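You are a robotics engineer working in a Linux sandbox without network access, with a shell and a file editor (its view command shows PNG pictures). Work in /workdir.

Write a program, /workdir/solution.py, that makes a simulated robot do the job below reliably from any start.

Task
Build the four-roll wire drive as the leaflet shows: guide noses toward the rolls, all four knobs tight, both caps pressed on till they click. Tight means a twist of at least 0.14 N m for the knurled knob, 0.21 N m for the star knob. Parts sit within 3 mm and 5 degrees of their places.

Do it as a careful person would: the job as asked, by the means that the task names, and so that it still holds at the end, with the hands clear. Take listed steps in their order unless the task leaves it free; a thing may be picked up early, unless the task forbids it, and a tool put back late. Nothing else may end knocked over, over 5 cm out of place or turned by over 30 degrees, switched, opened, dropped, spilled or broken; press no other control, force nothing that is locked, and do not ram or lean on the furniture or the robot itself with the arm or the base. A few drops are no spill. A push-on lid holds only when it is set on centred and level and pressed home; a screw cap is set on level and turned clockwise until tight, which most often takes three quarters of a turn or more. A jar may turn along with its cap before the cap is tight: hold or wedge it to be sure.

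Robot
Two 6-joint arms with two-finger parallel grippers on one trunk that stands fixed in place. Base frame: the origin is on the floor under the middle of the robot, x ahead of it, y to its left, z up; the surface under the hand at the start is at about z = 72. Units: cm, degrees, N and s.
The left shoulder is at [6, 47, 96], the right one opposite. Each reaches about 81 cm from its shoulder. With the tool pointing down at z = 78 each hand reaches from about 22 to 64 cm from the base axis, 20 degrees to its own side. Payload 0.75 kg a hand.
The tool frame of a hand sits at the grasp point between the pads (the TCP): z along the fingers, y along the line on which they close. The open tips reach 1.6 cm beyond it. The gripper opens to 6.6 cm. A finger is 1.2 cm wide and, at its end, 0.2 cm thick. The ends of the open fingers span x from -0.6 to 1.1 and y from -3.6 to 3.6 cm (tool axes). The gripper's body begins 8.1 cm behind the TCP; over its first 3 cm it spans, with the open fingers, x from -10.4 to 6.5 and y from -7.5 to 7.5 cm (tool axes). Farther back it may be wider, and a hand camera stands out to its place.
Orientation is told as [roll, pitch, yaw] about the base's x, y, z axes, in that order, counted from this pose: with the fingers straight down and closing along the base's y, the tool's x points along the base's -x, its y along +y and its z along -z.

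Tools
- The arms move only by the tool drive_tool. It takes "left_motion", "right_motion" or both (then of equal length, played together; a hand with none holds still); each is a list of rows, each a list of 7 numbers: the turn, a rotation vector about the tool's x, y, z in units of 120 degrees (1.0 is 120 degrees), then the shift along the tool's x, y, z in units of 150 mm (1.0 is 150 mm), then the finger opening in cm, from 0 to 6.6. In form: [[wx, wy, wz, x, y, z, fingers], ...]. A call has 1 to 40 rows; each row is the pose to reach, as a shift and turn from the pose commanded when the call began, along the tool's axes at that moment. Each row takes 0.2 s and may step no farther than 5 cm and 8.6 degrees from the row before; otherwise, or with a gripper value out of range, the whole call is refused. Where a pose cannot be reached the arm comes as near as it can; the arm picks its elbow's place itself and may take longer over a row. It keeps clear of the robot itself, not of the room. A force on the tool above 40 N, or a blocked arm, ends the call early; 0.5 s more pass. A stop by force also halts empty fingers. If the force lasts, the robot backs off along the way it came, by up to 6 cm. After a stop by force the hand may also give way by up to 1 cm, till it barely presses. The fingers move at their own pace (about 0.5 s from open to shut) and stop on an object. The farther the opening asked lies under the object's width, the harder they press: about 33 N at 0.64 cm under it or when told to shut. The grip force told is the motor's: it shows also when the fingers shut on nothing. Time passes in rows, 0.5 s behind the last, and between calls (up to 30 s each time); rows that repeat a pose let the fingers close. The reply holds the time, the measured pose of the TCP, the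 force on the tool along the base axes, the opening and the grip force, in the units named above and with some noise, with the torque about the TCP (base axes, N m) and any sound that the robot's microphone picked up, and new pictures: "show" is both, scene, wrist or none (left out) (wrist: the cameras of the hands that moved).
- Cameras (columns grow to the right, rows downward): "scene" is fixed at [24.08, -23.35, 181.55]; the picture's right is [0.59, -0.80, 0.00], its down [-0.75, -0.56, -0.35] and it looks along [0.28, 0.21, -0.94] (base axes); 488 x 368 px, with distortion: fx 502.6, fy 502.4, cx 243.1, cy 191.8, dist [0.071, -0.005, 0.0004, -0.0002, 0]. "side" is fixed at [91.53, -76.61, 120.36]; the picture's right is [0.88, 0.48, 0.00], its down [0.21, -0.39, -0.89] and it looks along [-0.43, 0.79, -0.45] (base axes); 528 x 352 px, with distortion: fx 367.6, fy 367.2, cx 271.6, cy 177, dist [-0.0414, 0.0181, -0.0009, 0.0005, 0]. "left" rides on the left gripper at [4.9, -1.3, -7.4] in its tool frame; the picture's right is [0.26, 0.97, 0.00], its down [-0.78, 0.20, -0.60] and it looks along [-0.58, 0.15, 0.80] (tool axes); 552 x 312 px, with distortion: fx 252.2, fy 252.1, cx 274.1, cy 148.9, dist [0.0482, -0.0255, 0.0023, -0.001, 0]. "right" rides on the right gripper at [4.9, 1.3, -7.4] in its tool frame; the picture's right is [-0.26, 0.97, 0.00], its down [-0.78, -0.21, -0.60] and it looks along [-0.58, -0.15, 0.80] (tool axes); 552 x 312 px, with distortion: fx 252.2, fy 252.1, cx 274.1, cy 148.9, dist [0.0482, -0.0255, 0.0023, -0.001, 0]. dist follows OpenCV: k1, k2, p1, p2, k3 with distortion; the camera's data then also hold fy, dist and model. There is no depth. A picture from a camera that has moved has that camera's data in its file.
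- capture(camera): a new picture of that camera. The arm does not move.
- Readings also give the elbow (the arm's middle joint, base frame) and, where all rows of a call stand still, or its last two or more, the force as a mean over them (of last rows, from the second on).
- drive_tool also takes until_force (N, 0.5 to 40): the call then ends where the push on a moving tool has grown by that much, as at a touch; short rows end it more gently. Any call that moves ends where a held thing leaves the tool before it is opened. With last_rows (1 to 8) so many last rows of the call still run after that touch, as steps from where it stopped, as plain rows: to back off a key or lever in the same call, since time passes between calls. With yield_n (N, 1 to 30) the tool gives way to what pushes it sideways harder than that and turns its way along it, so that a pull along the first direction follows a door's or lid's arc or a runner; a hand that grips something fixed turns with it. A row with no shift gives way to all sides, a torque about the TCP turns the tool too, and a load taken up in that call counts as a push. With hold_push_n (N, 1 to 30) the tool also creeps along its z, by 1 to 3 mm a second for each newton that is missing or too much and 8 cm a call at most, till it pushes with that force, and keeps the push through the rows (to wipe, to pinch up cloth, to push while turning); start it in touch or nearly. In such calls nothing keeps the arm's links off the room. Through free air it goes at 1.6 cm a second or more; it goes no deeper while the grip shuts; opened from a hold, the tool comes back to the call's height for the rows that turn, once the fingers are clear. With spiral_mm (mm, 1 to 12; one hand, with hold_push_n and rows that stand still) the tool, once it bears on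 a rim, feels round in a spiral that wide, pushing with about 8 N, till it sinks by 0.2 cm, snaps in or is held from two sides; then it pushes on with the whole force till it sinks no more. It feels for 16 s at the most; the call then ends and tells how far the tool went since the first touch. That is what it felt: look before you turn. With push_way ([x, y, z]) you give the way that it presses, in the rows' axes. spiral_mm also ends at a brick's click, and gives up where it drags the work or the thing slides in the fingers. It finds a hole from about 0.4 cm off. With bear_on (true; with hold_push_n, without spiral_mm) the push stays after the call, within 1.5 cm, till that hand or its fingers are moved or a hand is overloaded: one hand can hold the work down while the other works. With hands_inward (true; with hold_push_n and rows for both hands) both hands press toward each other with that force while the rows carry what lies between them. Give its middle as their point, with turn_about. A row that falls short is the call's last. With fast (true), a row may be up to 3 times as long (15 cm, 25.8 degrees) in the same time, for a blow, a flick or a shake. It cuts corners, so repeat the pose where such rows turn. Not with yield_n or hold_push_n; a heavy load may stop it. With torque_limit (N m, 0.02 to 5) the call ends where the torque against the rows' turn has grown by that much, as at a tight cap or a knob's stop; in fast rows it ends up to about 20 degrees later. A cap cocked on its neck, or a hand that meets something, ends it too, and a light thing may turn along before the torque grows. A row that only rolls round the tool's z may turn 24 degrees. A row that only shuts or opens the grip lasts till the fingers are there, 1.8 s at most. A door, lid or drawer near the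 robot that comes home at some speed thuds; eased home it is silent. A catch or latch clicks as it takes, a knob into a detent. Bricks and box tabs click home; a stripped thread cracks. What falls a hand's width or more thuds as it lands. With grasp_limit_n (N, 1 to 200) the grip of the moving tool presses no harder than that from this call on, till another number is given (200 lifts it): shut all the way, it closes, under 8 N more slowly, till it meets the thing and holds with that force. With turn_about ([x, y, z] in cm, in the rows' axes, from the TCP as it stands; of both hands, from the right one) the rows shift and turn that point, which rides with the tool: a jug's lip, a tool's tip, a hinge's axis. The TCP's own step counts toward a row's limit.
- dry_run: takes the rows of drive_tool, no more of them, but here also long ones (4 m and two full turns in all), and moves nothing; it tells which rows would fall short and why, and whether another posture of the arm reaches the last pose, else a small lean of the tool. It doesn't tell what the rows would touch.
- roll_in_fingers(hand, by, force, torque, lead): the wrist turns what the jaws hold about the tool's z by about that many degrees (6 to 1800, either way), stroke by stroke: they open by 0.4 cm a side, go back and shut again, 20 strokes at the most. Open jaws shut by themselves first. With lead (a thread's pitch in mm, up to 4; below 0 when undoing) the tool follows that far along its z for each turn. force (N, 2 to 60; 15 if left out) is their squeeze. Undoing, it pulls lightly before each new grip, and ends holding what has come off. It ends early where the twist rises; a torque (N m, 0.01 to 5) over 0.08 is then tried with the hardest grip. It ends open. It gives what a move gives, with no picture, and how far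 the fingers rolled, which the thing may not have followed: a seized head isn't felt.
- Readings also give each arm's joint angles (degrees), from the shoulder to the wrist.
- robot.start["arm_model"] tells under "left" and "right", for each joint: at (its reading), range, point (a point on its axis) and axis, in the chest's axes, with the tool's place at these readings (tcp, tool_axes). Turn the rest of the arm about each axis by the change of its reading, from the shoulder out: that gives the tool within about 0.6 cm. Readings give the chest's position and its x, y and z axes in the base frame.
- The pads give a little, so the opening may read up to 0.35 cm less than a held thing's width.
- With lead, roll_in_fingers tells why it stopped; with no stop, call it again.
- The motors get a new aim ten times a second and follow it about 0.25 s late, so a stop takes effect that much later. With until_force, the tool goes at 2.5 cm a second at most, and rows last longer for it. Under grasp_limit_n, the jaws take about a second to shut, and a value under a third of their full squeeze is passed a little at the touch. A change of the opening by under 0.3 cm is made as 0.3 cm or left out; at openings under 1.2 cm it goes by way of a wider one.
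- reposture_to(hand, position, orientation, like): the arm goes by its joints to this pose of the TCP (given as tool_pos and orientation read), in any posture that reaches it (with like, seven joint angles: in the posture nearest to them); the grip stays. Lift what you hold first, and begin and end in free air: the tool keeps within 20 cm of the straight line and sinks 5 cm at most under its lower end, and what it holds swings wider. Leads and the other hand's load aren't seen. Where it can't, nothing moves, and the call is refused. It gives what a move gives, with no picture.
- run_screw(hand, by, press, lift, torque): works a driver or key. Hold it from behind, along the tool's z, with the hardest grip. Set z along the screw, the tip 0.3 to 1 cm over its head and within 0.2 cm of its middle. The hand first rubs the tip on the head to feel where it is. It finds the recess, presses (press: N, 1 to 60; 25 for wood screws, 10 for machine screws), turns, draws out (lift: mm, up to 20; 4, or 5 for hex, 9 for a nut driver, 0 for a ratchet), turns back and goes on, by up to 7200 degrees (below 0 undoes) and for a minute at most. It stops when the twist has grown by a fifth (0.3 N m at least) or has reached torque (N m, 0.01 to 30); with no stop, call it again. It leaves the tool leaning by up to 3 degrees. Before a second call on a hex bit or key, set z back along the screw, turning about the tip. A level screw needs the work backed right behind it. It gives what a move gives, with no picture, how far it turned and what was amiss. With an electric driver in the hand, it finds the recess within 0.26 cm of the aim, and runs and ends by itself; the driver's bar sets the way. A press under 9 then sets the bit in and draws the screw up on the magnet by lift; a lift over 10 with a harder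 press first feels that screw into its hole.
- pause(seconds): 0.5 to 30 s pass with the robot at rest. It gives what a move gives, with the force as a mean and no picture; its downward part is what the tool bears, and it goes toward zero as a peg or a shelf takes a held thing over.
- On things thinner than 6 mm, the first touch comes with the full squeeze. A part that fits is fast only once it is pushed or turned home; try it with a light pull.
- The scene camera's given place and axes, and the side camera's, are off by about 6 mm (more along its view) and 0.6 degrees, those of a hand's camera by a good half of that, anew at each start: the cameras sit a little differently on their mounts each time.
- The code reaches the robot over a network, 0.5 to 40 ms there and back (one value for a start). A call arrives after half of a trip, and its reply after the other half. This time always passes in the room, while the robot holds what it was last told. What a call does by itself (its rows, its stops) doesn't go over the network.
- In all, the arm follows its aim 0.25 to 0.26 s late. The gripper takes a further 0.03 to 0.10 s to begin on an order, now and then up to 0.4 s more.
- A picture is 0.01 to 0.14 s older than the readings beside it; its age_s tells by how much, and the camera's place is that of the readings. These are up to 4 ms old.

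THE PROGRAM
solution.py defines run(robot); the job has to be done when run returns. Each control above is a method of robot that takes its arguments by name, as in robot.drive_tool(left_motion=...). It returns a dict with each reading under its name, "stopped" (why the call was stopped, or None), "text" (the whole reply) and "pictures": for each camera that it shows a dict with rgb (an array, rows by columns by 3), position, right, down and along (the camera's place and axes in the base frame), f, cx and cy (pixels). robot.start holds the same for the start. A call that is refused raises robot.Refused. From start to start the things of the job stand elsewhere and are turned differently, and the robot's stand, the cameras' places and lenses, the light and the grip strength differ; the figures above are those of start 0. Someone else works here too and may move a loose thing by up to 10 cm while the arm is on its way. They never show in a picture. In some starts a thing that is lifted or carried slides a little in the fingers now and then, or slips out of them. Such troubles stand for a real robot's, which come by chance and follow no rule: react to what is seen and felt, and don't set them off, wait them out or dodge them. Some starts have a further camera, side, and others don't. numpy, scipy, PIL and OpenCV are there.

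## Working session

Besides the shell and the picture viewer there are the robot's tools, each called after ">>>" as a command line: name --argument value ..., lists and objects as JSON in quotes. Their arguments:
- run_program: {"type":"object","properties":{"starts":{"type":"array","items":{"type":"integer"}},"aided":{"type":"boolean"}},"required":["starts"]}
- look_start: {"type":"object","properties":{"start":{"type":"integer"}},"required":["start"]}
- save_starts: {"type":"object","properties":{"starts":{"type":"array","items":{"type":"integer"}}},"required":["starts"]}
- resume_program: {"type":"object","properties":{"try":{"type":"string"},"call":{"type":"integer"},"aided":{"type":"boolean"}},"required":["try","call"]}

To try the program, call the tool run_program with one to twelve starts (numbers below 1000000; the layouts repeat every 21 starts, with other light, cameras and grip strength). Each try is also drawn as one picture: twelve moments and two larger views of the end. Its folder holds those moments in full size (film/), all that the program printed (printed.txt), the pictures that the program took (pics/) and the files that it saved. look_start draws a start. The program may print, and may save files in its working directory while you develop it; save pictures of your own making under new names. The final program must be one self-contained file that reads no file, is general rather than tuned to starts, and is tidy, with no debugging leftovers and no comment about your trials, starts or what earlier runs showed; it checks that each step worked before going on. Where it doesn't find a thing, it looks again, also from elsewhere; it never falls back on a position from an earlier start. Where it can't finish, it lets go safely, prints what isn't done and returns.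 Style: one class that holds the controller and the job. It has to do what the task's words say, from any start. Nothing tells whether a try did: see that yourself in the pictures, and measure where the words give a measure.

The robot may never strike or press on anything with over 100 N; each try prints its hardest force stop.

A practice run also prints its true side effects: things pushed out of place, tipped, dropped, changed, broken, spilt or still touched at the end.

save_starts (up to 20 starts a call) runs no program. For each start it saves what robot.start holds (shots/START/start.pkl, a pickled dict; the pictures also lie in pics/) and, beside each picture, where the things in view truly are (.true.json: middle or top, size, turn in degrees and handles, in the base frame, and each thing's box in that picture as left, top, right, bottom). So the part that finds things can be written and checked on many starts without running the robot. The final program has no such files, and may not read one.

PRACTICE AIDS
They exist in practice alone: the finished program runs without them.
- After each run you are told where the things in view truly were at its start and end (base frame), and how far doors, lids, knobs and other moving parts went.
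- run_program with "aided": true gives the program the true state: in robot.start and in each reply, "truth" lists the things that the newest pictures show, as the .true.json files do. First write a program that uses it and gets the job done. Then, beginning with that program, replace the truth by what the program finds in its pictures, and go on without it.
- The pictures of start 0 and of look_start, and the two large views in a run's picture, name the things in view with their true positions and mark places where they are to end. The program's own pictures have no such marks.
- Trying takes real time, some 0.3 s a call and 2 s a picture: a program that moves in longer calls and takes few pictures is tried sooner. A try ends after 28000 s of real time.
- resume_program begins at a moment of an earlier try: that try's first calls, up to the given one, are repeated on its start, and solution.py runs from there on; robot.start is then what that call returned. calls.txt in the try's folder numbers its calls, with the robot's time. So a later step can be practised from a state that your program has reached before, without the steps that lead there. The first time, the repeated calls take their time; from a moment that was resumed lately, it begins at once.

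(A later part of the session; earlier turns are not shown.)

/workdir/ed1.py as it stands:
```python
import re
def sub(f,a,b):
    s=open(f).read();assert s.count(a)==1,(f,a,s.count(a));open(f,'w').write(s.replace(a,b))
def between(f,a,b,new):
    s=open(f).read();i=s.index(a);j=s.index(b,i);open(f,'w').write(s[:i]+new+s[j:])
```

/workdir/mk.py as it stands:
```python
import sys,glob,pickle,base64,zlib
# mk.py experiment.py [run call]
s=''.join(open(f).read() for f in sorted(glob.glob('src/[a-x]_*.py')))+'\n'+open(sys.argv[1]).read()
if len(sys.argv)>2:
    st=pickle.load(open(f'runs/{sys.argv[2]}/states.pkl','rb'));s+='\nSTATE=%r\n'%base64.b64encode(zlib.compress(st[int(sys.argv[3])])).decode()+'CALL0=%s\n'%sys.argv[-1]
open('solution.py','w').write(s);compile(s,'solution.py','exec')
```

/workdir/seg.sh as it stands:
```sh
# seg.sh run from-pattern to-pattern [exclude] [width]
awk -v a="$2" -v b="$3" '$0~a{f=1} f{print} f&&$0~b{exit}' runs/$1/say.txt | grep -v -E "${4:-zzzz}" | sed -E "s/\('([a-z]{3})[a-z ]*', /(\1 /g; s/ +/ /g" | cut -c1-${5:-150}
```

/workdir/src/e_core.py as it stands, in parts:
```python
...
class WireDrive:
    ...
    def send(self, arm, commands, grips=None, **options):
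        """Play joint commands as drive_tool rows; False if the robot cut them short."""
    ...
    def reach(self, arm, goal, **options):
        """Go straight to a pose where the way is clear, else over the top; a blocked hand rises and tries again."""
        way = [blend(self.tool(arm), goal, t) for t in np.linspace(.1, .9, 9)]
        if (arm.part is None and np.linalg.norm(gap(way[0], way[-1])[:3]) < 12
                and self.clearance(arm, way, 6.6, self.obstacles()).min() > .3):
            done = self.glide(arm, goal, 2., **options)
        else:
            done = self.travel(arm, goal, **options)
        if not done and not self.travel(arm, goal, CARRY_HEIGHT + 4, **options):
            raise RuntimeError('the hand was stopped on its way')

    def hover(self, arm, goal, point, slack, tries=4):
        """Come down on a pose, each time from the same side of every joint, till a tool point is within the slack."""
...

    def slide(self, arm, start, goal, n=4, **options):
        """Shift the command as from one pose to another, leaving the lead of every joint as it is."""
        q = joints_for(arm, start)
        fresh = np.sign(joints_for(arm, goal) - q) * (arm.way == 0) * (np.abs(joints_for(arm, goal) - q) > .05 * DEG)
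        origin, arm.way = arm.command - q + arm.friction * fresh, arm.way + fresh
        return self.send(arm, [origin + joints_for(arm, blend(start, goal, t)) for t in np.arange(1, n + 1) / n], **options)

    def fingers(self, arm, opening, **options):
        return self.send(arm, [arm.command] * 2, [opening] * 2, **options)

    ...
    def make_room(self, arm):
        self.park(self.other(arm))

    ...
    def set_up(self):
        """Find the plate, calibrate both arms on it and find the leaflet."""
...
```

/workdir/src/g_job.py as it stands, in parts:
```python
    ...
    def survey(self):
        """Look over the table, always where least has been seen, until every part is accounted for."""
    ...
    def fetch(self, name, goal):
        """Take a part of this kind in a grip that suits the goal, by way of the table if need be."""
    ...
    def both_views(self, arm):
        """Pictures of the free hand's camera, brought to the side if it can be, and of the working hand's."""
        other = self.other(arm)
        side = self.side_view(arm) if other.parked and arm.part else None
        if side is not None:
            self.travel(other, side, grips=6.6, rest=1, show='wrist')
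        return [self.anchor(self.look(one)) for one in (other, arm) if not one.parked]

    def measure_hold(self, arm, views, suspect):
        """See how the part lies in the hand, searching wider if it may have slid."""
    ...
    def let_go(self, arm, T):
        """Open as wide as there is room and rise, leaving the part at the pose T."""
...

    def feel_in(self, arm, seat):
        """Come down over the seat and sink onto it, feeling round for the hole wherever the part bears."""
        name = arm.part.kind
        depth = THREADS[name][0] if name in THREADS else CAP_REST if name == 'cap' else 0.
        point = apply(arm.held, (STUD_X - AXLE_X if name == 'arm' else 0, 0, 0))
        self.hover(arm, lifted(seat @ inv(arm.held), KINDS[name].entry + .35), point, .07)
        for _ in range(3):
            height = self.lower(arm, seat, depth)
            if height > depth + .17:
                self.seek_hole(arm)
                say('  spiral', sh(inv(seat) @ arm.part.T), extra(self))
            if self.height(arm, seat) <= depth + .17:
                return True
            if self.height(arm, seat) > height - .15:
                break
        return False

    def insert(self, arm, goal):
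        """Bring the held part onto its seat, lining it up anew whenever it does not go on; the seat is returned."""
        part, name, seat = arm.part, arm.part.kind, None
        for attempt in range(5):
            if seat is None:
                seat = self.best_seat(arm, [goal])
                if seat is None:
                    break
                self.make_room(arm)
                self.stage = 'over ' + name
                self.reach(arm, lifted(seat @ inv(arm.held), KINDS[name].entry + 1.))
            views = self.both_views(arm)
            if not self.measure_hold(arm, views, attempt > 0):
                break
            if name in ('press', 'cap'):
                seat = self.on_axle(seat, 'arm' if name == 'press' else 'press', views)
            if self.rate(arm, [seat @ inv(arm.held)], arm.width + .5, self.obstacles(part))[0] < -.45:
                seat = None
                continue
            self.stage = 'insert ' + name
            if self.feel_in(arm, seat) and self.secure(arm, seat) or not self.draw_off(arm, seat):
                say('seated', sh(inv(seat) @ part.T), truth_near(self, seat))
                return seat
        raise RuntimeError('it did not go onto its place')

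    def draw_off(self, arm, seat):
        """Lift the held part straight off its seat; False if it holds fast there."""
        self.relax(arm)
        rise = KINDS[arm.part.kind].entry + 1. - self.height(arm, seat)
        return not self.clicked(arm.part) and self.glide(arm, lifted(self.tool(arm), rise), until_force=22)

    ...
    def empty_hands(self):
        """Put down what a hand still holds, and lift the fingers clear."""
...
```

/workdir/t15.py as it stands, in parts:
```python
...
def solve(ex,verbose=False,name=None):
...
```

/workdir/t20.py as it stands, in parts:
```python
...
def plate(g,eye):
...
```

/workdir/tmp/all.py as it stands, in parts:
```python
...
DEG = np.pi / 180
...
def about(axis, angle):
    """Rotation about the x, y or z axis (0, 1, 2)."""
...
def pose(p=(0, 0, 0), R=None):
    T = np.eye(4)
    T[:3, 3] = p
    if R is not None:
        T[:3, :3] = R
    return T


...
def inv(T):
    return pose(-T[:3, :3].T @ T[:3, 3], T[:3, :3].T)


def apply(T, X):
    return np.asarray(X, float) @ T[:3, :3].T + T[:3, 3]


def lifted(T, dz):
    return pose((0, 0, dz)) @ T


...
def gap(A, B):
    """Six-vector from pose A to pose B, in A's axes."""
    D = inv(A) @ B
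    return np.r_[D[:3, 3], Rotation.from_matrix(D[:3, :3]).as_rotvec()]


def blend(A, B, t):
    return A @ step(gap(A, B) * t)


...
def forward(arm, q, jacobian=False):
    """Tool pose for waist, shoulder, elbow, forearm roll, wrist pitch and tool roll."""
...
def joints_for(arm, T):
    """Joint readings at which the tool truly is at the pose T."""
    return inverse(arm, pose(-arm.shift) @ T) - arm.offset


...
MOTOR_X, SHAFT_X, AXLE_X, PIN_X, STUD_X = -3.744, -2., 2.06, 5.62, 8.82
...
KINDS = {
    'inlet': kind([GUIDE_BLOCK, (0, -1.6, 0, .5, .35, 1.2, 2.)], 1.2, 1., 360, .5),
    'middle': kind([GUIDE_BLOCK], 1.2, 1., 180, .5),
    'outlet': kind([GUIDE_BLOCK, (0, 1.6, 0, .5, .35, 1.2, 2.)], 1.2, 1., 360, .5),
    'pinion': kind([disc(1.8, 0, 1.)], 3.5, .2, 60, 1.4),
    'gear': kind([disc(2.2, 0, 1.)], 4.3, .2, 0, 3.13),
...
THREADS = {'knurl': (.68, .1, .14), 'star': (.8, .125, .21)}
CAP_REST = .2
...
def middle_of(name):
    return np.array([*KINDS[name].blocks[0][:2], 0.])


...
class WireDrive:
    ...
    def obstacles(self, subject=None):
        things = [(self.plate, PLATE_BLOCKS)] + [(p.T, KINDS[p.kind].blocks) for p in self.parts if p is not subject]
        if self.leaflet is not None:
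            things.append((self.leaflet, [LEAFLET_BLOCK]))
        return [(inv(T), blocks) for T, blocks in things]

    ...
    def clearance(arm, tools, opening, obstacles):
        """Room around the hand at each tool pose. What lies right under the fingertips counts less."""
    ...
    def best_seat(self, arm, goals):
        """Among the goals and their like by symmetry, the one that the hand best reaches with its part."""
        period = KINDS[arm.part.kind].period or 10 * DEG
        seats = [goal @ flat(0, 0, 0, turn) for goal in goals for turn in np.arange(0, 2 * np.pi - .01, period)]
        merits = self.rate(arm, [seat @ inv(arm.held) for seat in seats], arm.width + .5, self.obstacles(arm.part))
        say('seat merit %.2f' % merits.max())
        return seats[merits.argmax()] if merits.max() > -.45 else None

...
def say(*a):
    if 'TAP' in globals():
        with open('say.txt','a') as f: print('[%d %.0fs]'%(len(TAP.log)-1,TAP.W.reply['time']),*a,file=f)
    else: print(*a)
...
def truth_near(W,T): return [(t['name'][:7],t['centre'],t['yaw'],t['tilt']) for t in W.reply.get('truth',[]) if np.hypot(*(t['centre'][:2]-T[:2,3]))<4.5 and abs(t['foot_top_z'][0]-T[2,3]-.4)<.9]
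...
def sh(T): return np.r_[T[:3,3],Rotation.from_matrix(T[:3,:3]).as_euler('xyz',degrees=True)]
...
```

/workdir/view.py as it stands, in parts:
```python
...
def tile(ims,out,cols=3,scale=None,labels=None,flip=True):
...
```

```bash
cd /workdir && ./seg.sh 021_start10 "DONE pinion" "DONE drive" "hover|plate|survey" 190 | head -70
```

```text
[132 358s] DONE pinion 358.2
[134 368s] first 0.89 70 0.8 [-0.01 0.01 0.22 0.27 0.00 -0.00]
[134 368s] plan gear left 0.80 0.80
[135 372s] second 0.79 104 [ -0.04 -0.18 -0.41 0.11 -0.14 -14.83]
[139 379s] down miss [ 0.09 -0.02 0.04]
[140 380s] width 4.22 32.8 [ 0.24 -0.05 0.06]
[140 380s] seat merit 0.46
[143 390s] hold 0.94 62 [ 0.05 0.16 0.09 -0.47 -0.26 0.25] [0.98 0.00 1.63]
[147 396s] h 3.02 [ 0.07 -0.02 3.05 0.07 -0.07 -0.11] [-0.7, -0.4, 0.6]
[148 398s] h 2.55 [ 0.11 0.05 2.50 0.18 -0.02 -0.15] [-2.6, 1.1, 1.4]
[149 399s] h 2.00 [ 0.18 -0.02 2.25 -0.05 -0.12 0.08] [-0.9, 1.8, 2.8]
[150 400s] h 1.75 [ 0.20 -0.12 2.23 -0.47 -0.08 0.15] [-0.3, 2.1, 6.0]
[152 417s] STOPPED stopped in row 1 (left hand): the force on the tool changed by as much as was asked; the commanded pose now lies on the row's line, as far along as the tool got []
[152 418s] spiral [ 0.15 0.17 2.24 -2.63 0.22 0.43] ["stopped in row 1 (left hand): the force on the tool changed by as much as was asked; the commanded pose now lies on the row's line, as f
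[156 420s] hold 0.86 66 [-0.00 -0.05 -0.02 -0.51 -0.12 2.50] [0.96 0.02 1.63]
[159 426s] h 2.75 [ 0.06 0.02 3.06 0.07 0.10 -0.09] [-1.1, 1.0, 0.9]
[160 427s] h 2.56 [ 0.09 0.04 2.56 0.04 0.03 -0.01] [-0.6, 1.1, 1.2]
[161 428s] h 2.06 [ 0.11 -0.02 2.24 -0.15 0.09 0.11] [-2.5, 1.6, 2.2]
[162 429s] h 1.74 [ 0.18 -0.17 2.23 -0.64 -0.09 0.16] [-2.7, 1.6, 5.7]
[164 446s] STOPPED stopped in row 1 (left hand): the force on the tool changed by as much as was asked; the commanded pose now lies on the row's line, as far along as the tool got []
[164 447s] spiral [ 0.16 0.17 2.23 -2.61 0.30 -0.35] ["stopped in row 1 (left hand): the force on the tool changed by as much as was asked; the commanded pose now lies on the row's line, as 
[168 449s] hold 0.89 68 [-0.01 -0.02 -0.04 1.52 -0.06 -0.18] [ 1.02 -0.01 1.63]
[172 456s] h 2.88 [ 0.01 0.04 3.00 0.21 0.08 -0.04] [-2.4, 2.0, 0.8]
[173 457s] h 2.50 [ 0.10 -0.04 2.73 -0.11 -0.24 -0.02] [0.8, -0.8, 1.4]
[174 458s] h 2.23 [ 0.02 0.02 2.02 0.20 0.08 -0.11] [-3.8, 1.5, 1.6]
[175 460s] h 1.52 [ 0.01 0.02 1.71 0.05 -0.05 -0.07] [-0.6, 0.5, 1.6]
[176 461s] h 1.21 [-0.01 0.08 0.97 0.23 0.15 0.08] [-4.2, 2.4, 0.5]
[177 462s] h 0.47 [-0.01 0.06 0.45 0.13 0.19 0.20] [-2.5, 1.5, 0.5]
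[178 463s] h -0.05 [ 0.00 0.06 0.02 -0.06 -0.01 -0.00] [0.8, -0.2, 0.5]
[178 463s] seated [ 0.00 0.06 0.02 -0.06 -0.01 -0.00] [(mot [50.2, -4.5, 78.0], -147.0, 0), (mid [54.0, -4.5, 78.8], -90.0, 0), (dri [52.0, -0.9, 78.0], -61.0, 1)]
[180 465s] release 6.869999999999998 [ 0.01 -0.01 0.02]
[183 466s] confirm 0.57 55 [ 0.05 0.10 -0.05 -0.04 -0.19 1.89] [(mot [50.2, -4.5, 78.0], -147.0, 0), (mid [54.0, -4.5, 78.8], -90.0, 0), (dri [52.0, -0.9, 78.0], -61.0, 0)]
[183 466s] DONE gear 466.4
[185 478s] first 0.96 70 0.59 [-0.06 0.09 0.06 0.01 -0.18 -0.03]
[185 478s] plan gear left relay 1.07 1.07
[186 480s] second 0.83 104 [-0.04 0.02 0.08 0.24 -0.32 1.63]
[190 487s] down miss [-0.10 0.08 -0.35]
[191 489s] width 4.18 32.2 [-0.05 0.01 -0.29]
[191 489s] seat merit 0.74
[193 496s] h 0.61 [-0.37 0.06 0.51 0.59 0.55 -0.21] [-1.6, 2.5, 1.5]
[194 498s] h 0.01 [-0.24 -0.13 0.23 0.26 0.17 -0.29] [-1.4, 2.7, 3.4]
[195 499s] h -0.27 [-0.06 -0.42 0.22 -0.35 -0.23 -0.44] [-3.7, 4.3, 7.7]
[197 501s] release 6.829999999999998 [-0.06 -0.08 0.00]
[200 514s] first 0.94 70 0.83 [ 0.24 -0.24 0.10 0.02 0.22 -0.25]
[200 514s] plan gear right 1.10 1.10
[201 516s] second 0.89 104 [ 0.01 0.03 -0.06 0.09 0.11 -1.14]
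[204 522s] down miss [-0.17 -0.11 -0.19]
[205 523s] width 4.18 33.1 [-0.10 -0.03 -0.20]
[205 523s] seat merit 0.91
[208 533s] hold 0.81 78 [ 0.03 0.14 -0.25 -0.79 -0.06 0.15] [0.37 0.05 1.86]
[213 542s] h 3.24 [ 0.03 0.24 3.35 0.10 -0.26 0.25] [0.5, 0.1, 0.5]
[214 543s] h 2.85 [ 0.00 0.17 2.91 0.08 -0.37 0.30] [0.3, 0.7, 0.2]
[215 544s] h 2.41 [ 0.00 0.16 2.35 0.07 -0.37 0.27] [0.0, 0.2, 1.0]
[216 545s] h 1.85 [ 0.02 0.16 2.30 0.07 -0.37 0.27] [-1.8, -2.6, 7.4]
[218 562s] STOPPED stopped in row 1 (right hand): the force on the tool changed by as much as was asked; the commanded pose now lies on the row's line, as far along as the tool got []
[218 563s] spiral [-0.21 0.10 2.30 1.24 -1.64 -0.64] ["stopped in row 1 (right hand): the force on the tool changed by as much as was asked; the commanded pose now lies on the row's line, as
[222 565s] hold 0.81 74 [ 0.07 0.05 -0.09 -1.79 0.16 -0.10] [0.41 0.03 1.90]
[225 570s] h 2.96 [ 0.01 -0.02 2.94 -0.25 -0.09 0.12] [0.7, 0.8, 1.3]
[226 571s] h 2.44 [-0.02 -0.01 2.37 -0.25 -0.10 0.09] [0.6, 1.1, 1.5]
[227 572s] h 1.87 [-0.01 -0.06 2.23 -0.35 -0.08 0.09] [-3.8, -4.0, 5.9]
[228 572s] STOPPED stopped in row 2 (right hand): it sank and bears again, or is held from two sides; the commanded pose is now the measured one []
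[228 576s] spiral [-0.01 -0.06 -0.00 -0.45 0.02 0.13] ['the right tool went since the first touch: [0.02, 0.0, -2.22]', 'stopped in row 2 (right hand): it sank and bears again, or is held fr
[228 576s] seated [-0.01 -0.06 -0.00 -0.45 0.02 0.13] [(mot [50.2, -4.5, 78.0], -147.0, 0), (mid [54.0, -4.5, 78.8], -90.0, 0), (out [54.0, -11.8, 78.8], -90.0, 0), (dri [52.0, -8.0, 78.0], 
[230 578s] release 6.829999999999998 [ 0.05 0.03 -0.00]
[233 579s] confirm 0.41 66 [ 0.01 0.01 -0.01 0.18 -0.51 1.31] [(mot [50.2, -4.5, 78.0], -147.0, 0), (mid [54.0, -4.5, 78.8], -90.0, 0), (out [54.0, -11.8, 78.8], -90.0, 0), (dri [52.0, -8.1,
[235 583s] down miss [-0.01 0.01 0.13]
[236 585s] width 4.18 33.4 [-0.00 0.02 0.09]
[238 588s] seat merit 0.99
[242 601s] hold 0.87 78 [ 0.03 0.01 -0.04 -0.79 -0.61 -1.91] [0.47 0.04 1.95]
[244 604s] h 2.92 [-0.07 -0.01 2.93 0.11 -0.05 0.02] [-0.2, -0.3, 0.7]
```

```bash
cd /workdir && cp -r src old/src_0330 && cat > ed2.py <<'E'
from ed1 import *
# --- slide with sway
between('src/e_core.py','    def slide(self','    def fingers(self','''    def slide(self, arm, start, goal, n=4, sway=None, **options):
        """Shift the command as from one pose to another. Only idle joints and those that sway change their lead."""
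        q = joints_for(arm, start)
        path = np.array([joints_for(arm, blend(start, goal, t)) for t in np.arange(1, n + 1) / n]) - q
        ways = np.tile(arm.way + np.sign(path[-1]) * (arm.way == 0) * (np.abs(path[-1]) > .05 * DEG), (n, 1))
        if sway is not None:
            path[:, 3:5] += sway
            ways[:, 3:5] = np.sign(np.diff(path[:, 3:5], axis=0, prepend=0))
        commands, arm.way = arm.command + path + arm.friction * (ways - arm.way), ways[-1]
        return self.send(arm, commands, **options)

''')
# --- reach
sub('src/e_core.py','''        if (arm.part is None and np.linalg.norm(gap(way[0], way[-1])[:3]) < 12
                and self.clearance(arm, way, 6.6, self.obstacles()).min() > .3):''','''        near = np.linalg.norm(gap(way[0], way[-1])[:3]) < 12 and np.abs(joints_for(arm, goal) - arm.q).max() < 60 * DEG
        if arm.part is None and near and self.clearance(arm, way, 6.6, self.obstacles()).min() > .3:''')
# --- feel_in
between('src/g_job.py','    def feel_in(self','    def insert(self','''    def sink(self, arm, seat, point, drop, swing):
        """Lower the held part a little while the wrist alone draws one of its points over the seat and stirs it."""
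        tool, J = self.tool(arm), forward(arm, arm.q, True)[1][:, 3:5]
        levers = J[:2] + np.cross(J[3:].T, apply(arm.part.T, point) - tool[:3, 3]).T[:2]
        miss = (apply(arm.part.T, point) - apply(seat, point))[:2]
        rows = np.arange(1, 41 if swing else 4)[:, None]
        track = -miss * max(1 - .05 / np.linalg.norm(miss), 0) * np.minimum(rows / 2, 1)
        sway = np.linalg.solve(levers, track.T).T + swing * np.sin(2 * np.pi * rows / (8, 10)) / np.linalg.norm(levers, axis=0)
        self.slide(arm, tool, lifted(tool, -drop), len(rows), sway)

    def feel_in(self, arm, seat):
        """Come down over the seat and sink onto it, stirring lightly wherever the part bears."""
        name, bearing = arm.part.kind, self.bearing(arm, seat[:3, 3])
        depth = THREADS[name][0] if name in THREADS else CAP_REST if name == 'cap' else 0.
        point = np.array([(STUD_X + PIN_X) / 2 - AXLE_X if name == 'arm' else 0, 0, 0])
        aim = pose(-.04 * about(2, bearing)[:, 0]) @ seat  # a part that bears is pushed outward
        self.hover(arm, lifted(aim @ inv(arm.held), KINDS[name].entry + .4), apply(arm.held, point), .1)
        stalls, load, idle = 0, 0., self.reply[arm.name + '_force'][2]
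        while stalls < 5:
            before = self.height(arm, seat)
            if stalls > 0:
                self.sink(arm, aim, point, np.clip((2 + stalls * (name != 'arm') - load) / 6, -.3, .3), .12 + .04 * stalls)
            else:
                self.sink(arm, aim, point, min(.5, before - depth + .25), .16 * (name == 'arm' and before > 1.1))
            height, load = self.height(arm, seat), self.reply[arm.name + '_force'][2] - idle
            miss = np.linalg.norm((apply(arm.part.T, point) - apply(seat, point))[:2])
            say('  h', stalls, sh(inv(seat) @ arm.part.T), '%.2f' % miss, self.reply[arm.name + '_force'], '%.1f' % load)
            if height < depth + (.17 if stalls else .1) or miss > .5:
                return miss < .35
            stalls = stalls + 1 if before - height < .12 or load > 3 else 0
        return False

''')
E
python ed2.py && cat > exp30.py <<'E'
def experiment(R,W):
    W.set_up();W.survey()
    rng=np.random.default_rng(int(W.plate[0,3]*1000))
    for name,slot,n in (('middle',(0,0,0),3),('arm',(AXLE_X,-3.6*np.sign(W.plate[1,3]+1e-3)*-1,0),0),('gear',(SHAFT_X,3.6,0),4),('arm',(AXLE_X,-3.6,0),4),('arm',(AXLE_X,3.6,0),3),('pinion',(MOTOR_X,0,0),2)):
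        if n==0: continue
        try:
            goal=W.plate@pose(slot);arm=W.fetch(name,goal);part=arm.part
            seat=W.best_seat(arm,[goal]);W.make_room(arm);W.reach(arm,lifted(seat@inv(arm.held),KINDS[name].entry+1.))
            for k in range(n):
                W.stage='insert '+name
                W.measure_hold(arm,W.both_views(arm),k>0)
                c=len(R.log);t=W.reply['time'];ok=W.feel_in(arm,seat)
                say('TRIAL',name,ok,len(R.log)-c,'%.0f'%(W.reply['time']-t),sh(inv(seat)@part.T),truth_near(W,seat@pose(middle_of(name))))
                if k<n-1 or not ok: W.draw_off(arm,seat)
            if ok: W.let_go(arm,seat);part.placed=True
            else: W.empty_hands();part.placed=True
        except (RuntimeError,LookupError) as e:
            say('SETBACK',name,e);W.empty_hands()
E
python mk.py exp30.py && python lint.py
```

```text
undefined TAP in say
unused ['__init__', 'seek_hole', 'time', 'truepose', 'run']
```

>>> run_program --starts '[13,14,15,16,17,18,19,20,6,10]' --aided true

```text
start 13: the program ran to its end; ended at 798 s after 290 calls; force stops 0; side effects: none; picture: runs/022_start13/film.png
truly, at the start (base frame, cm): motor pinion middle [36.5, 9.4, 72.5], turned -120.0 degrees; inlet wire guide middle [57.3, 18.7, 73.3], turned -120.0 degrees; middle wire guide middle [69.1, 26.6, 73.3], turned -83.0 degrees; outlet wire guide middle [54.5, 33.0, 73.3], turned -70.0 degrees; drive gear middle [53.1, 10.0, 72.5], turned -87.0 degrees; drive roll middle [45.5, 12.0, 72.6], turned -74.0 degrees; pressure arm middle [50.1, -26.0, 73.5], turned -81.0 degrees; pressure roll middle [39.1, -24.3, 72.6], turned -101.0 degrees; drive gear middle [62.7, 11.4, 72.5], turned -87.0 degrees; drive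 roll middle [45.9, 23.1, 72.6], turned -57.0 degrees; pressure arm middle [58.1, -20.1, 73.5], turned -98.0 degrees; pressure roll middle [43.2, -15.0, 72.6], turned -74.0 degrees; knurled knob middle [62.0, 20.7, 72.7], turned -96.0 degrees; star knob middle [63.0, -29.3, 73.0], turned -88.0 degrees; axle cap middle [62.9, -36.9, 72.7], turned -72.0 degrees; knurled knob middle [65.1, 37.6, 72.7], turned -109.0 degrees
truly, at the end (base frame, cm): motor pinion middle [50.2, -4.5, 78.0], turned -150.0 degrees; inlet wire guide middle [57.3, 18.7, 73.3], turned -120.0 degrees; middle wire guide middle [54.0, -4.5, 78.8], turned -90.0 degrees; outlet wire guide middle [54.5, 33.0, 73.3], turned -70.0 degrees; drive gear middle [52.0, -0.9, 78.0], turned -93.0 degrees; drive roll middle [45.5, 12.0, 72.6], turned -74.0 degrees; pressure arm middle [59.5, -0.9, 79.0], turned -90.0 degrees; pressure roll middle [39.1, -24.3, 72.6], turned -101.0 degrees; drive gear middle [62.7, 11.4, 72.5], turned -87.0 degrees; drive roll middle [45.9, 23.1, 72.6], turned -57.0 degrees; pressure arm middle [34.8, 0.8, 73.5], turned -63.0 degrees; pressure roll middle [43.2, -15.0, 72.6], turned -74.0 degrees; knurled knob middle [62.0, 20.7, 72.7], turned -96.0 degrees; star knob middle [63.0, -29.3, 73.0], turned -88.0 degrees; axle cap middle [62.9, -36.9, 72.7], turned -72.0 degrees; knurled knob middle [65.1, 37.6, 72.7], turned -109.0 degrees
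== mark 290 end t 797.6

start 14: the program ran to its end; ended at 982 s after 326 calls; force stops 0; side effects: none; picture: runs/022_start14/film.png
truly, at the start (base frame, cm): motor pinion middle [39.1, 2.4, 72.5], turned -117.0 degrees; inlet wire guide middle [64.1, 29.2, 73.3], turned -101.0 degrees; middle wire guide middle [57.6, 29.5, 73.3], turned -109.0 degrees; outlet wire guide middle [73.4, 29.3, 73.3], turned -82.0 degrees; drive gear middle [47.3, 12.1, 72.5], turned -113.0 degrees; drive roll middle [45.2, 23.4, 72.6], turned -87.0 degrees; pressure arm middle [40.9, -13.2, 73.5], turned -115.0 degrees; pressure roll middle [44.5, -31.0, 72.6], turned -76.0 degrees; drive gear middle [63.7, 14.7, 72.5], turned -75.0 degrees; drive roll middle [55.9, 20.0, 72.6], turned -87.0 degrees; pressure arm middle [64.2, -17.3, 73.5], turned -90.0 degrees; pressure roll middle [53.5, -29.4, 72.6], turned -111.0 degrees; knurled knob middle [54.9, 12.1, 72.7], turned -86.0 degrees; star knob middle [71.5, -28.0, 73.0], turned -88.0 degrees; axle cap middle [45.3, -22.4, 72.7], turned -82.0 degrees; knurled knob middle [60.1, 25.2, 72.7], turned -82.0 degrees
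truly, at the end (base frame, cm): motor pinion middle [50.2, -4.5, 78.0], turned -151.0 degrees; inlet wire guide middle [64.1, 29.2, 73.3], turned -101.0 degrees; middle wire guide middle [54.0, -4.5, 78.8], turned -90.0 degrees; outlet wire guide middle [73.4, 29.3, 73.3], turned -82.0 degrees; drive gear middle [52.0, -0.9, 78.0], turned -17.0 degrees; drive roll middle [45.2, 23.4, 72.6], turned -87.0 degrees; pressure arm middle [34.4, -6.7, 73.5], turned -106.0 degrees; pressure roll middle [44.5, -31.0, 72.6], turned -76.0 degrees; drive gear middle [63.7, 14.7, 72.5], turned -75.0 degrees; drive roll middle [55.9, 20.0, 72.6], turned -87.0 degrees; pressure arm middle [59.5, -0.9, 79.0], turned -91.0 degrees; pressure roll middle [53.5, -29.4, 72.6], turned -111.0 degrees; knurled knob middle [54.9, 12.1, 72.7], turned -86.0 degrees; star knob middle [71.5, -28.0, 73.0], turned -88.0 degrees; axle cap middle [45.3, -22.4, 72.7], turned -82.0 degrees; knurled knob middle [60.1, 25.2, 72.7], turned -82.0 degrees
== mark 326 end t 981.5

start 15: the program ran to its end; ended at 755 s after 262 calls; force stops 0; side effects: none; picture: runs/022_start15/film.png
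truly, at the start (base frame, cm): motor pinion middle [42.8, 14.2, 72.5], turned -55.0 degrees; inlet wire guide middle [41.6, 33.7, 73.3], turned -96.0 degrees; middle wire guide middle [49.1, 32.8, 73.3], turned -80.0 degrees; outlet wire guide middle [54.6, 42.5, 73.3], turned -95.0 degrees; drive gear middle [54.0, 19.2, 72.5], turned -79.0 degrees; drive roll middle [41.8, 26.4, 72.6], turned -68.0 degrees; pressure arm middle [48.9, -9.5, 73.5], turned -64.0 degrees; pressure roll middle [39.6, -17.5, 72.6], turned -93.0 degrees; drive gear middle [61.8, 20.1, 72.5], turned -101.0 degrees; drive roll middle [55.0, 31.1, 72.6], turned -104.0 degrees; pressure arm middle [67.8, -11.6, 73.5], turned -85.0 degrees; pressure roll middle [51.0, -19.8, 72.6], turned -92.0 degrees; knurled knob middle [62.5, 31.9, 72.7], turned -93.0 degrees; star knob middle [65.5, -18.4, 73.0], turned -76.0 degrees; axle cap middle [44.4, -22.6, 72.7], turned -70.0 degrees; knurled knob middle [49.1, 48.1, 72.7], turned -116.0 degrees
truly, at the end (base frame, cm): motor pinion middle [50.2, 5.5, 78.0], turned -150.0 degrees; inlet wire guide middle [41.6, 33.7, 73.3], turned -96.0 degrees; middle wire guide middle [54.0, 5.5, 78.8], turned -90.0 degrees; outlet wire guide middle [54.6, 42.5, 73.3], turned -95.0 degrees; drive gear middle [52.0, 9.1, 78.0], turned -47.0 degrees; drive roll middle [41.8, 26.4, 72.6], turned -68.0 degrees; pressure arm middle [32.8, 23.5, 73.5], turned -106.0 degrees; pressure roll middle [39.6, -17.5, 72.6], turned -93.0 degrees; drive gear middle [61.8, 20.1, 72.5], turned -101.0 degrees; drive roll middle [55.0, 31.1, 72.6], turned -104.0 degrees; pressure arm middle [37.8, -7.8, 73.5], turned -152.0 degrees; pressure roll middle [51.0, -19.8,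 72.6], turned -92.0 degrees; knurled knob middle [62.5, 31.9, 72.7], turned -93.0 degrees; star knob middle [65.5, -18.4, 73.0], turned -76.0 degrees; axle cap middle [44.4, -22.6, 72.7], turned -70.0 degrees; knurled knob middle [49.1, 48.1, 72.7], turned -116.0 degrees
== mark 262 end t 755.2

start 16: the program ran to its end; ended at 752 s after 258 calls; force stops 0; side effects: none; picture: runs/022_start16/film.png
truly, at the start (base frame, cm): motor pinion middle [38.9, 7.0, 72.5], turned -121.0 degrees; inlet wire guide middle [40.1, 23.2, 73.3], turned -124.0 degrees; middle wire guide middle [53.0, 23.6, 73.3], turned -90.0 degrees; outlet wire guide middle [63.8, 26.2, 73.3], turned -122.0 degrees; drive gear middle [53.7, 15.8, 72.5], turned -97.0 degrees; drive roll middle [47.4, 9.2, 72.6], turned -72.0 degrees; pressure arm middle [47.4, -18.8, 73.5], turned -99.0 degrees; pressure roll middle [48.4, -28.0, 72.6], turned -117.0 degrees; drive gear middle [62.2, 14.9, 72.5], turned -87.0 degrees; drive roll middle [47.4, 16.1, 72.6], turned -101.0 degrees; pressure arm middle [60.8, -19.7, 73.5], turned -96.0 degrees; pressure roll middle [56.3, -29.1, 72.6], turned -103.0 degrees; knurled knob middle [65.9, 21.2, 72.7], turned -74.0 degrees; star knob middle [62.3, -28.3, 73.0], turned -103.0 degrees; axle cap middle [42.0, -36.2, 72.7], turned -60.0 degrees; knurled knob middle [48.4, 35.0, 72.7], turned -108.0 degrees
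truly, at the end (base frame, cm): motor pinion middle [50.2, -4.5, 78.0], turned -150.0 degrees; inlet wire guide middle [40.1, 23.2, 73.3], turned -124.0 degrees; middle wire guide middle [54.0, -4.5, 78.8], turned 90.0 degrees; outlet wire guide middle [63.8, 26.2, 73.3], turned -122.0 degrees; drive gear middle [52.0, -0.9, 78.0], turned -113.0 degrees; drive roll middle [47.4, 9.2, 72.6], turned -72.0 degrees; pressure arm middle [58.6, 0.9, 79.0], turned -66.0 degrees; pressure roll middle [48.4, -28.0, 72.6], turned -117.0 degrees; drive roll middle [47.4, 16.1, 72.6], turned -101.0 degrees; pressure arm middle [59.5, -8.0, 79.0], turned -91.0 degrees; pressure roll middle [56.3, -29.1, 72.6], turned -103.0 degrees; knurled knob middle [65.9, 21.2, 72.7], turned -74.0 degrees; star knob middle [62.3, -28.3, 73.0], turned -103.0 degrees; axle cap middle [42.0, -36.2, 72.7], turned -60.0 degrees; knurled knob middle [48.4, 35.0, 72.7], turned -108.0 degrees; star knob middle [74.1, -33.3, 73.0], turned -84.0 degrees
== mark 258 end t 751.6

start 17: the program ran to its end; ended at 808 s after 291 calls; force stops 0; side effects: none; picture: runs/022_start17/film.png
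truly, at the start (base frame, cm): motor pinion middle [44.1, 13.0, 72.5], turned -87.0 degrees; inlet wire guide middle [46.4, 18.8, 73.3], turned -88.0 degrees; middle wire guide middle [45.1, 27.4, 73.3], turned -98.0 degrees; outlet wire guide middle [61.3, 28.4, 73.3], turned -66.0 degrees; drive gear middle [43.2, 1.1, 72.5], turned -111.0 degrees; drive roll middle [41.7, 19.5, 72.6], turned -86.0 degrees; pressure arm middle [49.1, -19.8, 73.5], turned -120.0 degrees; pressure roll middle [38.9, -22.3, 72.6], turned -115.0 degrees; drive gear middle [57.0, 12.1, 72.5], turned -88.0 degrees; drive roll middle [55.3, 19.0, 72.6], turned -93.0 degrees; pressure arm middle [60.1, -18.4, 73.5], turned -87.0 degrees; pressure roll middle [56.0, -27.8, 72.6], turned -119.0 degrees; knurled knob middle [63.1, 18.8, 72.7], turned -123.0 degrees; star knob middle [64.4, -24.2, 73.0], turned -91.0 degrees; axle cap middle [47.0, -28.9, 72.7], turned -86.0 degrees; knurled knob middle [51.7, 35.1, 72.7], turned -60.0 degrees
truly, at the end (base frame, cm): motor pinion middle [50.2, -4.5, 78.0], turned 151.0 degrees; inlet wire guide middle [46.4, 18.8, 73.3], turned -88.0 degrees; middle wire guide middle [54.0, -4.5, 78.8], turned -90.0 degrees; outlet wire guide middle [61.3, 28.4, 73.3], turned -66.0 degrees; drive gear middle [43.2, 1.1, 72.5], turned -111.0 degrees; drive roll middle [41.7, 19.5, 72.6], turned -86.0 degrees; pressure arm middle [59.5, -0.9, 79.0], turned -90.0 degrees; pressure roll middle [38.9, -22.3, 72.6], turned -115.0 degrees; drive gear middle [52.0, -0.9, 78.0], turned -97.0 degrees; drive roll middle [55.3, 19.0, 72.6], turned -93.0 degrees; pressure arm middle [32.9, -1.7, 73.5], turned -38.0 degrees; pressure roll middle [56.0, -27.8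, 72.6], turned -119.0 degrees; knurled knob middle [63.1, 18.8, 72.7], turned -123.0 degrees; star knob middle [64.4, -24.2, 73.0], turned -91.0 degrees; axle cap middle [47.0, -28.9, 72.7], turned -86.0 degrees; knurled knob middle [51.7, 35.1, 72.7], turned -60.0 degrees
== mark 291 end t 808.2

start 18: the program ran to its end; ended at 869 s after 299 calls; force stops 0; side effects: none; picture: runs/022_start18/film.png
truly, at the start (base frame, cm): motor pinion middle [34.8, 2.4, 72.5], turned -94.0 degrees; inlet wire guide middle [37.6, 19.4, 73.3], turned -85.0 degrees; middle wire guide middle [51.4, 22.5, 73.3], turned -78.0 degrees; outlet wire guide middle [55.8, 22.3, 73.3], turned -124.0 degrees; drive gear middle [53.3, 14.9, 72.5], turned -82.0 degrees; drive roll middle [40.7, 11.4, 72.6], turned -108.0 degrees; pressure arm middle [36.7, -13.5, 73.5], turned -110.0 degrees; pressure roll middle [48.5, -28.7, 72.6], turned -92.0 degrees; drive gear middle [60.7, 13.4, 72.5], turned -89.0 degrees; drive roll middle [47.1, 9.2, 72.6], turned -96.0 degrees; pressure arm middle [62.1, -20.4, 73.5], turned -91.0 degrees; pressure roll middle [55.4, -29.0, 72.6], turned -82.0 degrees; knurled knob middle [61.6, 25.3, 72.7], turned -87.0 degrees; star knob middle [71.1, -19.3, 73.0], turned -117.0 degrees; axle cap middle [44.7, -35.2, 72.7], turned -119.0 degrees; knurled knob middle [57.3, 32.2, 72.7], turned -73.0 degrees
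truly, at the end (base frame, cm): motor pinion middle [34.8, 2.3, 72.5], turned -101.0 degrees; inlet wire guide middle [37.6, 19.4, 73.3], turned -85.0 degrees; middle wire guide middle [54.0, -4.5, 78.8], turned 90.0 degrees; outlet wire guide middle [55.8, 22.3, 73.3], turned -124.0 degrees; drive gear middle [53.3, 14.9, 72.5], turned -82.0 degrees; drive roll middle [40.7, 11.4, 72.6], turned -108.0 degrees; pressure arm middle [58.3, -3.4, 79.0], turned -136.0 degrees; pressure roll middle [48.5, -28.7, 72.6], turned -92.0 degrees; drive gear middle [51.9, -0.9, 78.0], turned -108.0 degrees; drive roll middle [47.1, 9.2, 72.6], turned -96.0 degrees; pressure arm middle [52.1, -13.6, 79.3], turned -180.0 degrees; pressure roll middle [55.4, -29.0, 72.6], turned -82.0 degrees; knurled knob middle [61.6, 25.3, 72.7], turned -87.0 degrees; star knob middle [71.1, -19.3, 73.0], turned -117.0 degrees; axle cap middle [44.7, -35.2, 72.7], turned -119.0 degrees; knurled knob middle [57.3, 32.2, 72.7], turned -73.0 degrees
== mark 299 end t 868.6

start 19: the program ran to its end; ended at 745 s after 260 calls; force stops 0; side effects: none; picture: runs/022_start19/film.png
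truly, at the start (base frame, cm): motor pinion middle [42.2, 9.0, 72.5], turned -81.0 degrees; inlet wire guide middle [44.1, 19.9, 73.3], turned -107.0 degrees; middle wire guide middle [59.1, 32.2, 73.3], turned -112.0 degrees; outlet wire guide middle [68.5, 17.8, 73.3], turned -73.0 degrees; drive gear middle [50.9, 14.1, 72.5], turned -104.0 degrees; drive roll middle [35.3, 7.9, 72.6], turned -125.0 degrees; pressure arm middle [44.6, -19.0, 73.5], turned -81.0 degrees; pressure roll middle [40.1, -26.0, 72.6], turned -64.0 degrees; drive gear middle [62.1, 12.3, 72.5], turned -85.0 degrees; drive roll middle [56.7, 21.7, 72.6], turned -88.0 degrees; pressure arm middle [59.2, -20.4, 73.5], turned -82.0 degrees; pressure roll middle [48.8, -27.6, 72.6], turned -99.0 degrees; knurled knob middle [63.9, 18.2, 72.7], turned -72.0 degrees; star knob middle [54.9, -26.6, 73.0], turned -90.0 degrees; axle cap middle [47.3, -36.7, 72.7], turned -108.0 degrees; knurled knob middle [62.3, 25.3, 72.7], turned -97.0 degrees
truly, at the end (base frame, cm): motor pinion middle [50.2, -4.5, 78.0], turned -89.0 degrees; inlet wire guide middle [44.1, 19.9, 73.3], turned -107.0 degrees; middle wire guide middle [54.0, -4.5, 78.8], turned 90.0 degrees; outlet wire guide middle [68.5, 17.8, 73.3], turned -73.0 degrees; drive gear middle [52.0, -0.9, 78.0], turned -121.0 degrees; drive roll middle [35.3, 7.9, 72.6], turned -125.0 degrees; pressure arm middle [53.7, -18.7, 73.5], turned -81.0 degrees; pressure roll middle [40.1, -26.0, 72.6], turned -64.0 degrees; drive gear middle [62.1, 12.3, 72.5], turned -85.0 degrees; drive roll middle [56.7, 21.7, 72.6], turned -88.0 degrees; pressure arm middle [34.3, -2.9, 73.5], turned -65.0 degrees; pressure roll middle [48.8, -27.6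, 72.6], turned -99.0 degrees; knurled knob middle [63.9, 18.2, 72.7], turned -72.0 degrees; star knob middle [54.9, -26.6, 73.0], turned -90.0 degrees; axle cap middle [47.3, -36.7, 72.7], turned -108.0 degrees; knurled knob middle [62.3, 25.3, 72.7], turned -97.0 degrees
== mark 260 end t 744.9

start 20: the program ran to its end; ended at 792 s after 284 calls; force stops 0; side effects: none; picture: runs/022_start20/film.png
truly, at the start (base frame, cm): motor pinion middle [34.1, 4.6, 72.5], turned -86.0 degrees; inlet wire guide middle [43.8, 25.4, 73.3], turned -78.0 degrees; middle wire guide middle [51.3, 28.3, 73.3], turned -53.0 degrees; outlet wire guide middle [54.5, 19.3, 73.3], turned -57.0 degrees; drive gear middle [43.8, 9.2, 72.5], turned -93.0 degrees; drive roll middle [36.1, 10.6, 72.6], turned -82.0 degrees; pressure arm middle [49.4, -18.9, 73.5], turned -94.0 degrees; pressure roll middle [36.7, -24.0, 72.6], turned -65.0 degrees; drive gear middle [55.5, 11.1, 72.5], turned -126.0 degrees; drive roll middle [47.5, 18.4, 72.6], turned -56.0 degrees; pressure arm middle [69.3, -19.8, 73.5], turned -84.0 degrees; pressure roll middle [53.3, -28.6, 72.6], turned -63.0 degrees; knurled knob middle [59.3, 21.6, 72.7], turned -71.0 degrees; star knob middle [68.7, -29.8, 73.0], turned -64.0 degrees; axle cap middle [59.0, -28.2, 72.7], turned -125.0 degrees; knurled knob middle [55.4, 32.7, 72.7], turned -103.0 degrees
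truly, at the end (base frame, cm): motor pinion middle [50.2, -4.5, 78.0], turned -89.0 degrees; inlet wire guide middle [43.8, 25.4, 73.3], turned -78.0 degrees; middle wire guide middle [54.0, -4.5, 78.8], turned -90.0 degrees; outlet wire guide middle [54.5, 19.3, 73.3], turned -57.0 degrees; drive gear middle [43.8, 9.2, 72.5], turned -93.0 degrees; drive roll middle [36.1, 10.6, 72.6], turned -82.0 degrees; pressure arm middle [59.5, -8.1, 79.0], turned -89.0 degrees; pressure roll middle [36.7, -24.0, 72.6], turned -65.0 degrees; drive gear middle [52.0, -0.9, 78.0], turned -138.0 degrees; drive roll middle [47.5, 18.4, 72.6], turned -56.0 degrees; pressure arm middle [33.3, -9.7, 73.5], turned 50.0 degrees; pressure roll middle [53.3, -28.6, 72.6], turned -63.0 degrees; knurled knob middle [59.3, 21.6, 72.7], turned -71.0 degrees; star knob middle [68.7, -29.8, 73.0], turned -64.0 degrees; axle cap middle [59.0, -28.2, 72.7], turned -125.0 degrees; knurled knob middle [55.4, 32.7, 72.7], turned -103.0 degrees
== mark 284 end t 792.2

start 6: the program ran to its end; ended at 931 s after 284 calls; force stops 0; side effects: none; picture: runs/022_start6/film.png
truly, at the start (base frame, cm): motor pinion middle [40.6, 14.3, 72.5], turned -81.0 degrees; inlet wire guide middle [61.1, 31.4, 73.3], turned -97.0 degrees; middle wire guide middle [48.7, 30.3, 73.3], turned -87.0 degrees; outlet wire guide middle [68.1, 31.0, 73.3], turned -78.0 degrees; drive gear middle [55.5, 15.8, 72.5], turned -89.0 degrees; drive roll middle [48.1, 16.1, 72.6], turned -108.0 degrees; pressure arm middle [37.2, -9.7, 73.5], turned -59.0 degrees; pressure roll middle [39.2, -18.9, 72.6], turned -102.0 degrees; drive gear middle [52.8, 9.1, 72.5], turned -105.0 degrees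; drive roll middle [56.6, 22.4, 72.6], turned -73.0 degrees; pressure arm middle [53.4, -24.3, 73.5], turned -106.0 degrees; pressure roll middle [43.6, -26.6, 72.6], turned -119.0 degrees; knurled knob middle [62.1, 24.7, 72.7], turned -99.0 degrees; star knob middle [65.5, -29.6, 73.0], turned -72.0 degrees; axle cap middle [40.1, -34.5, 72.7], turned -119.0 degrees; knurled knob middle [56.9, 37.0, 72.7], turned -58.0 degrees
truly, at the end (base frame, cm): motor pinion middle [40.6, 14.3, 72.5], turned -81.0 degrees; inlet wire guide middle [61.1, 31.4, 73.3], turned -97.0 degrees; middle wire guide middle [29.5, -6.0, 73.3], turned -10.0 degrees; outlet wire guide middle [68.1, 31.0, 73.3], turned -78.0 degrees; drive gear middle [55.5, 15.8, 72.5], turned -89.0 degrees; drive roll middle [48.1, 16.1, 72.6], turned -108.0 degrees; pressure arm middle [32.6, 18.1, 73.5], turned -67.0 degrees; pressure roll middle [39.2, -18.9, 72.6], turned -102.0 degrees; drive gear middle [52.0, -0.8, 78.0], turned -97.0 degrees; drive roll middle [56.6, 22.4, 72.6], turned -73.0 degrees; pressure arm middle [59.5, -8.1, 79.0], turned -91.0 degrees; pressure roll middle [43.6, -26.6, 72.6], turned -119.0 degrees; knurled knob middle [62.1, 24.7, 72.7], turned -99.0 degrees; star knob middle [65.5, -29.6, 73.0], turned -72.0 degrees; axle cap middle [40.1, -34.5, 72.7], turned -119.0 degrees; knurled knob middle [56.9, 37.0, 72.7], turned -58.0 degrees
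== mark 284 end t 931.4

start 10: the program ran to its end; ended at 738 s after 268 calls; force stops 0; side effects: none; picture: runs/022_start10/film.png
truly, at the start (base frame, cm): motor pinion middle [40.6, 8.1, 72.5], turned -126.0 degrees; inlet wire guide middle [52.9, 29.5, 73.3], turned -105.0 degrees; middle wire guide middle [59.0, 30.7, 73.3], turned -101.0 degrees; outlet wire guide middle [66.1, 29.8, 73.3], turned -105.0 degrees; drive gear middle [49.7, 12.4, 72.5], turned -93.0 degrees; drive roll middle [44.7, 19.5, 72.6], turned -75.0 degrees; pressure arm middle [49.8, -23.6, 73.5], turned -70.0 degrees; pressure roll middle [40.7, -29.0, 72.6], turned -121.0 degrees; drive gear middle [58.1, 13.0, 72.5], turned -92.0 degrees; drive roll middle [55.9, 22.1, 72.6], turned -70.0 degrees; pressure arm middle [61.5, -18.5, 73.5], turned -90.0 degrees; pressure roll middle [42.3, -14.8, 72.6], turned -99.0 degrees; knurled knob middle [66.7, 21.3, 72.7], turned -108.0 degrees; star knob middle [61.4, -27.3, 73.0], turned -68.0 degrees; axle cap middle [46.1, -31.6, 72.7], turned -84.0 degrees; knurled knob middle [46.9, 29.7, 72.7], turned -118.0 degrees
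truly, at the end (base frame, cm): motor pinion middle [50.2, -4.5, 78.0], turned -150.0 degrees; inlet wire guide middle [52.9, 29.5, 73.3], turned -105.0 degrees; middle wire guide middle [54.0, -4.5, 78.8], turned -90.0 degrees; outlet wire guide middle [66.1, 29.8, 73.3], turned -105.0 degrees; drive gear middle [49.7, 12.4, 72.5], turned -93.0 degrees; drive roll middle [44.7, 19.5, 72.6], turned -75.0 degrees; pressure arm middle [59.5, -0.9, 79.0], turned -89.0 degrees; pressure roll middle [40.7, -29.0, 72.6], turned -121.0 degrees; drive gear middle [52.0, -0.9, 78.0], turned -102.0 degrees; drive roll middle [55.9, 22.1, 72.6], turned -70.0 degrees; pressure arm middle [59.5, -8.1, 79.0], turned -88.0 degrees; pressure roll middle [42.3, -14.8, 72.6], turned -99.0 degrees; knurled knob middle [66.7, 21.3, 72.7], turned -108.0 degrees; star knob middle [61.4, -27.3, 73.0], turned -68.0 degrees; axle cap middle [46.1, -31.6, 72.7], turned -84.0 degrees; knurled knob middle [46.9, 29.7, 72.7], turned -118.0 degrees
== mark 268 end t 737.7
```

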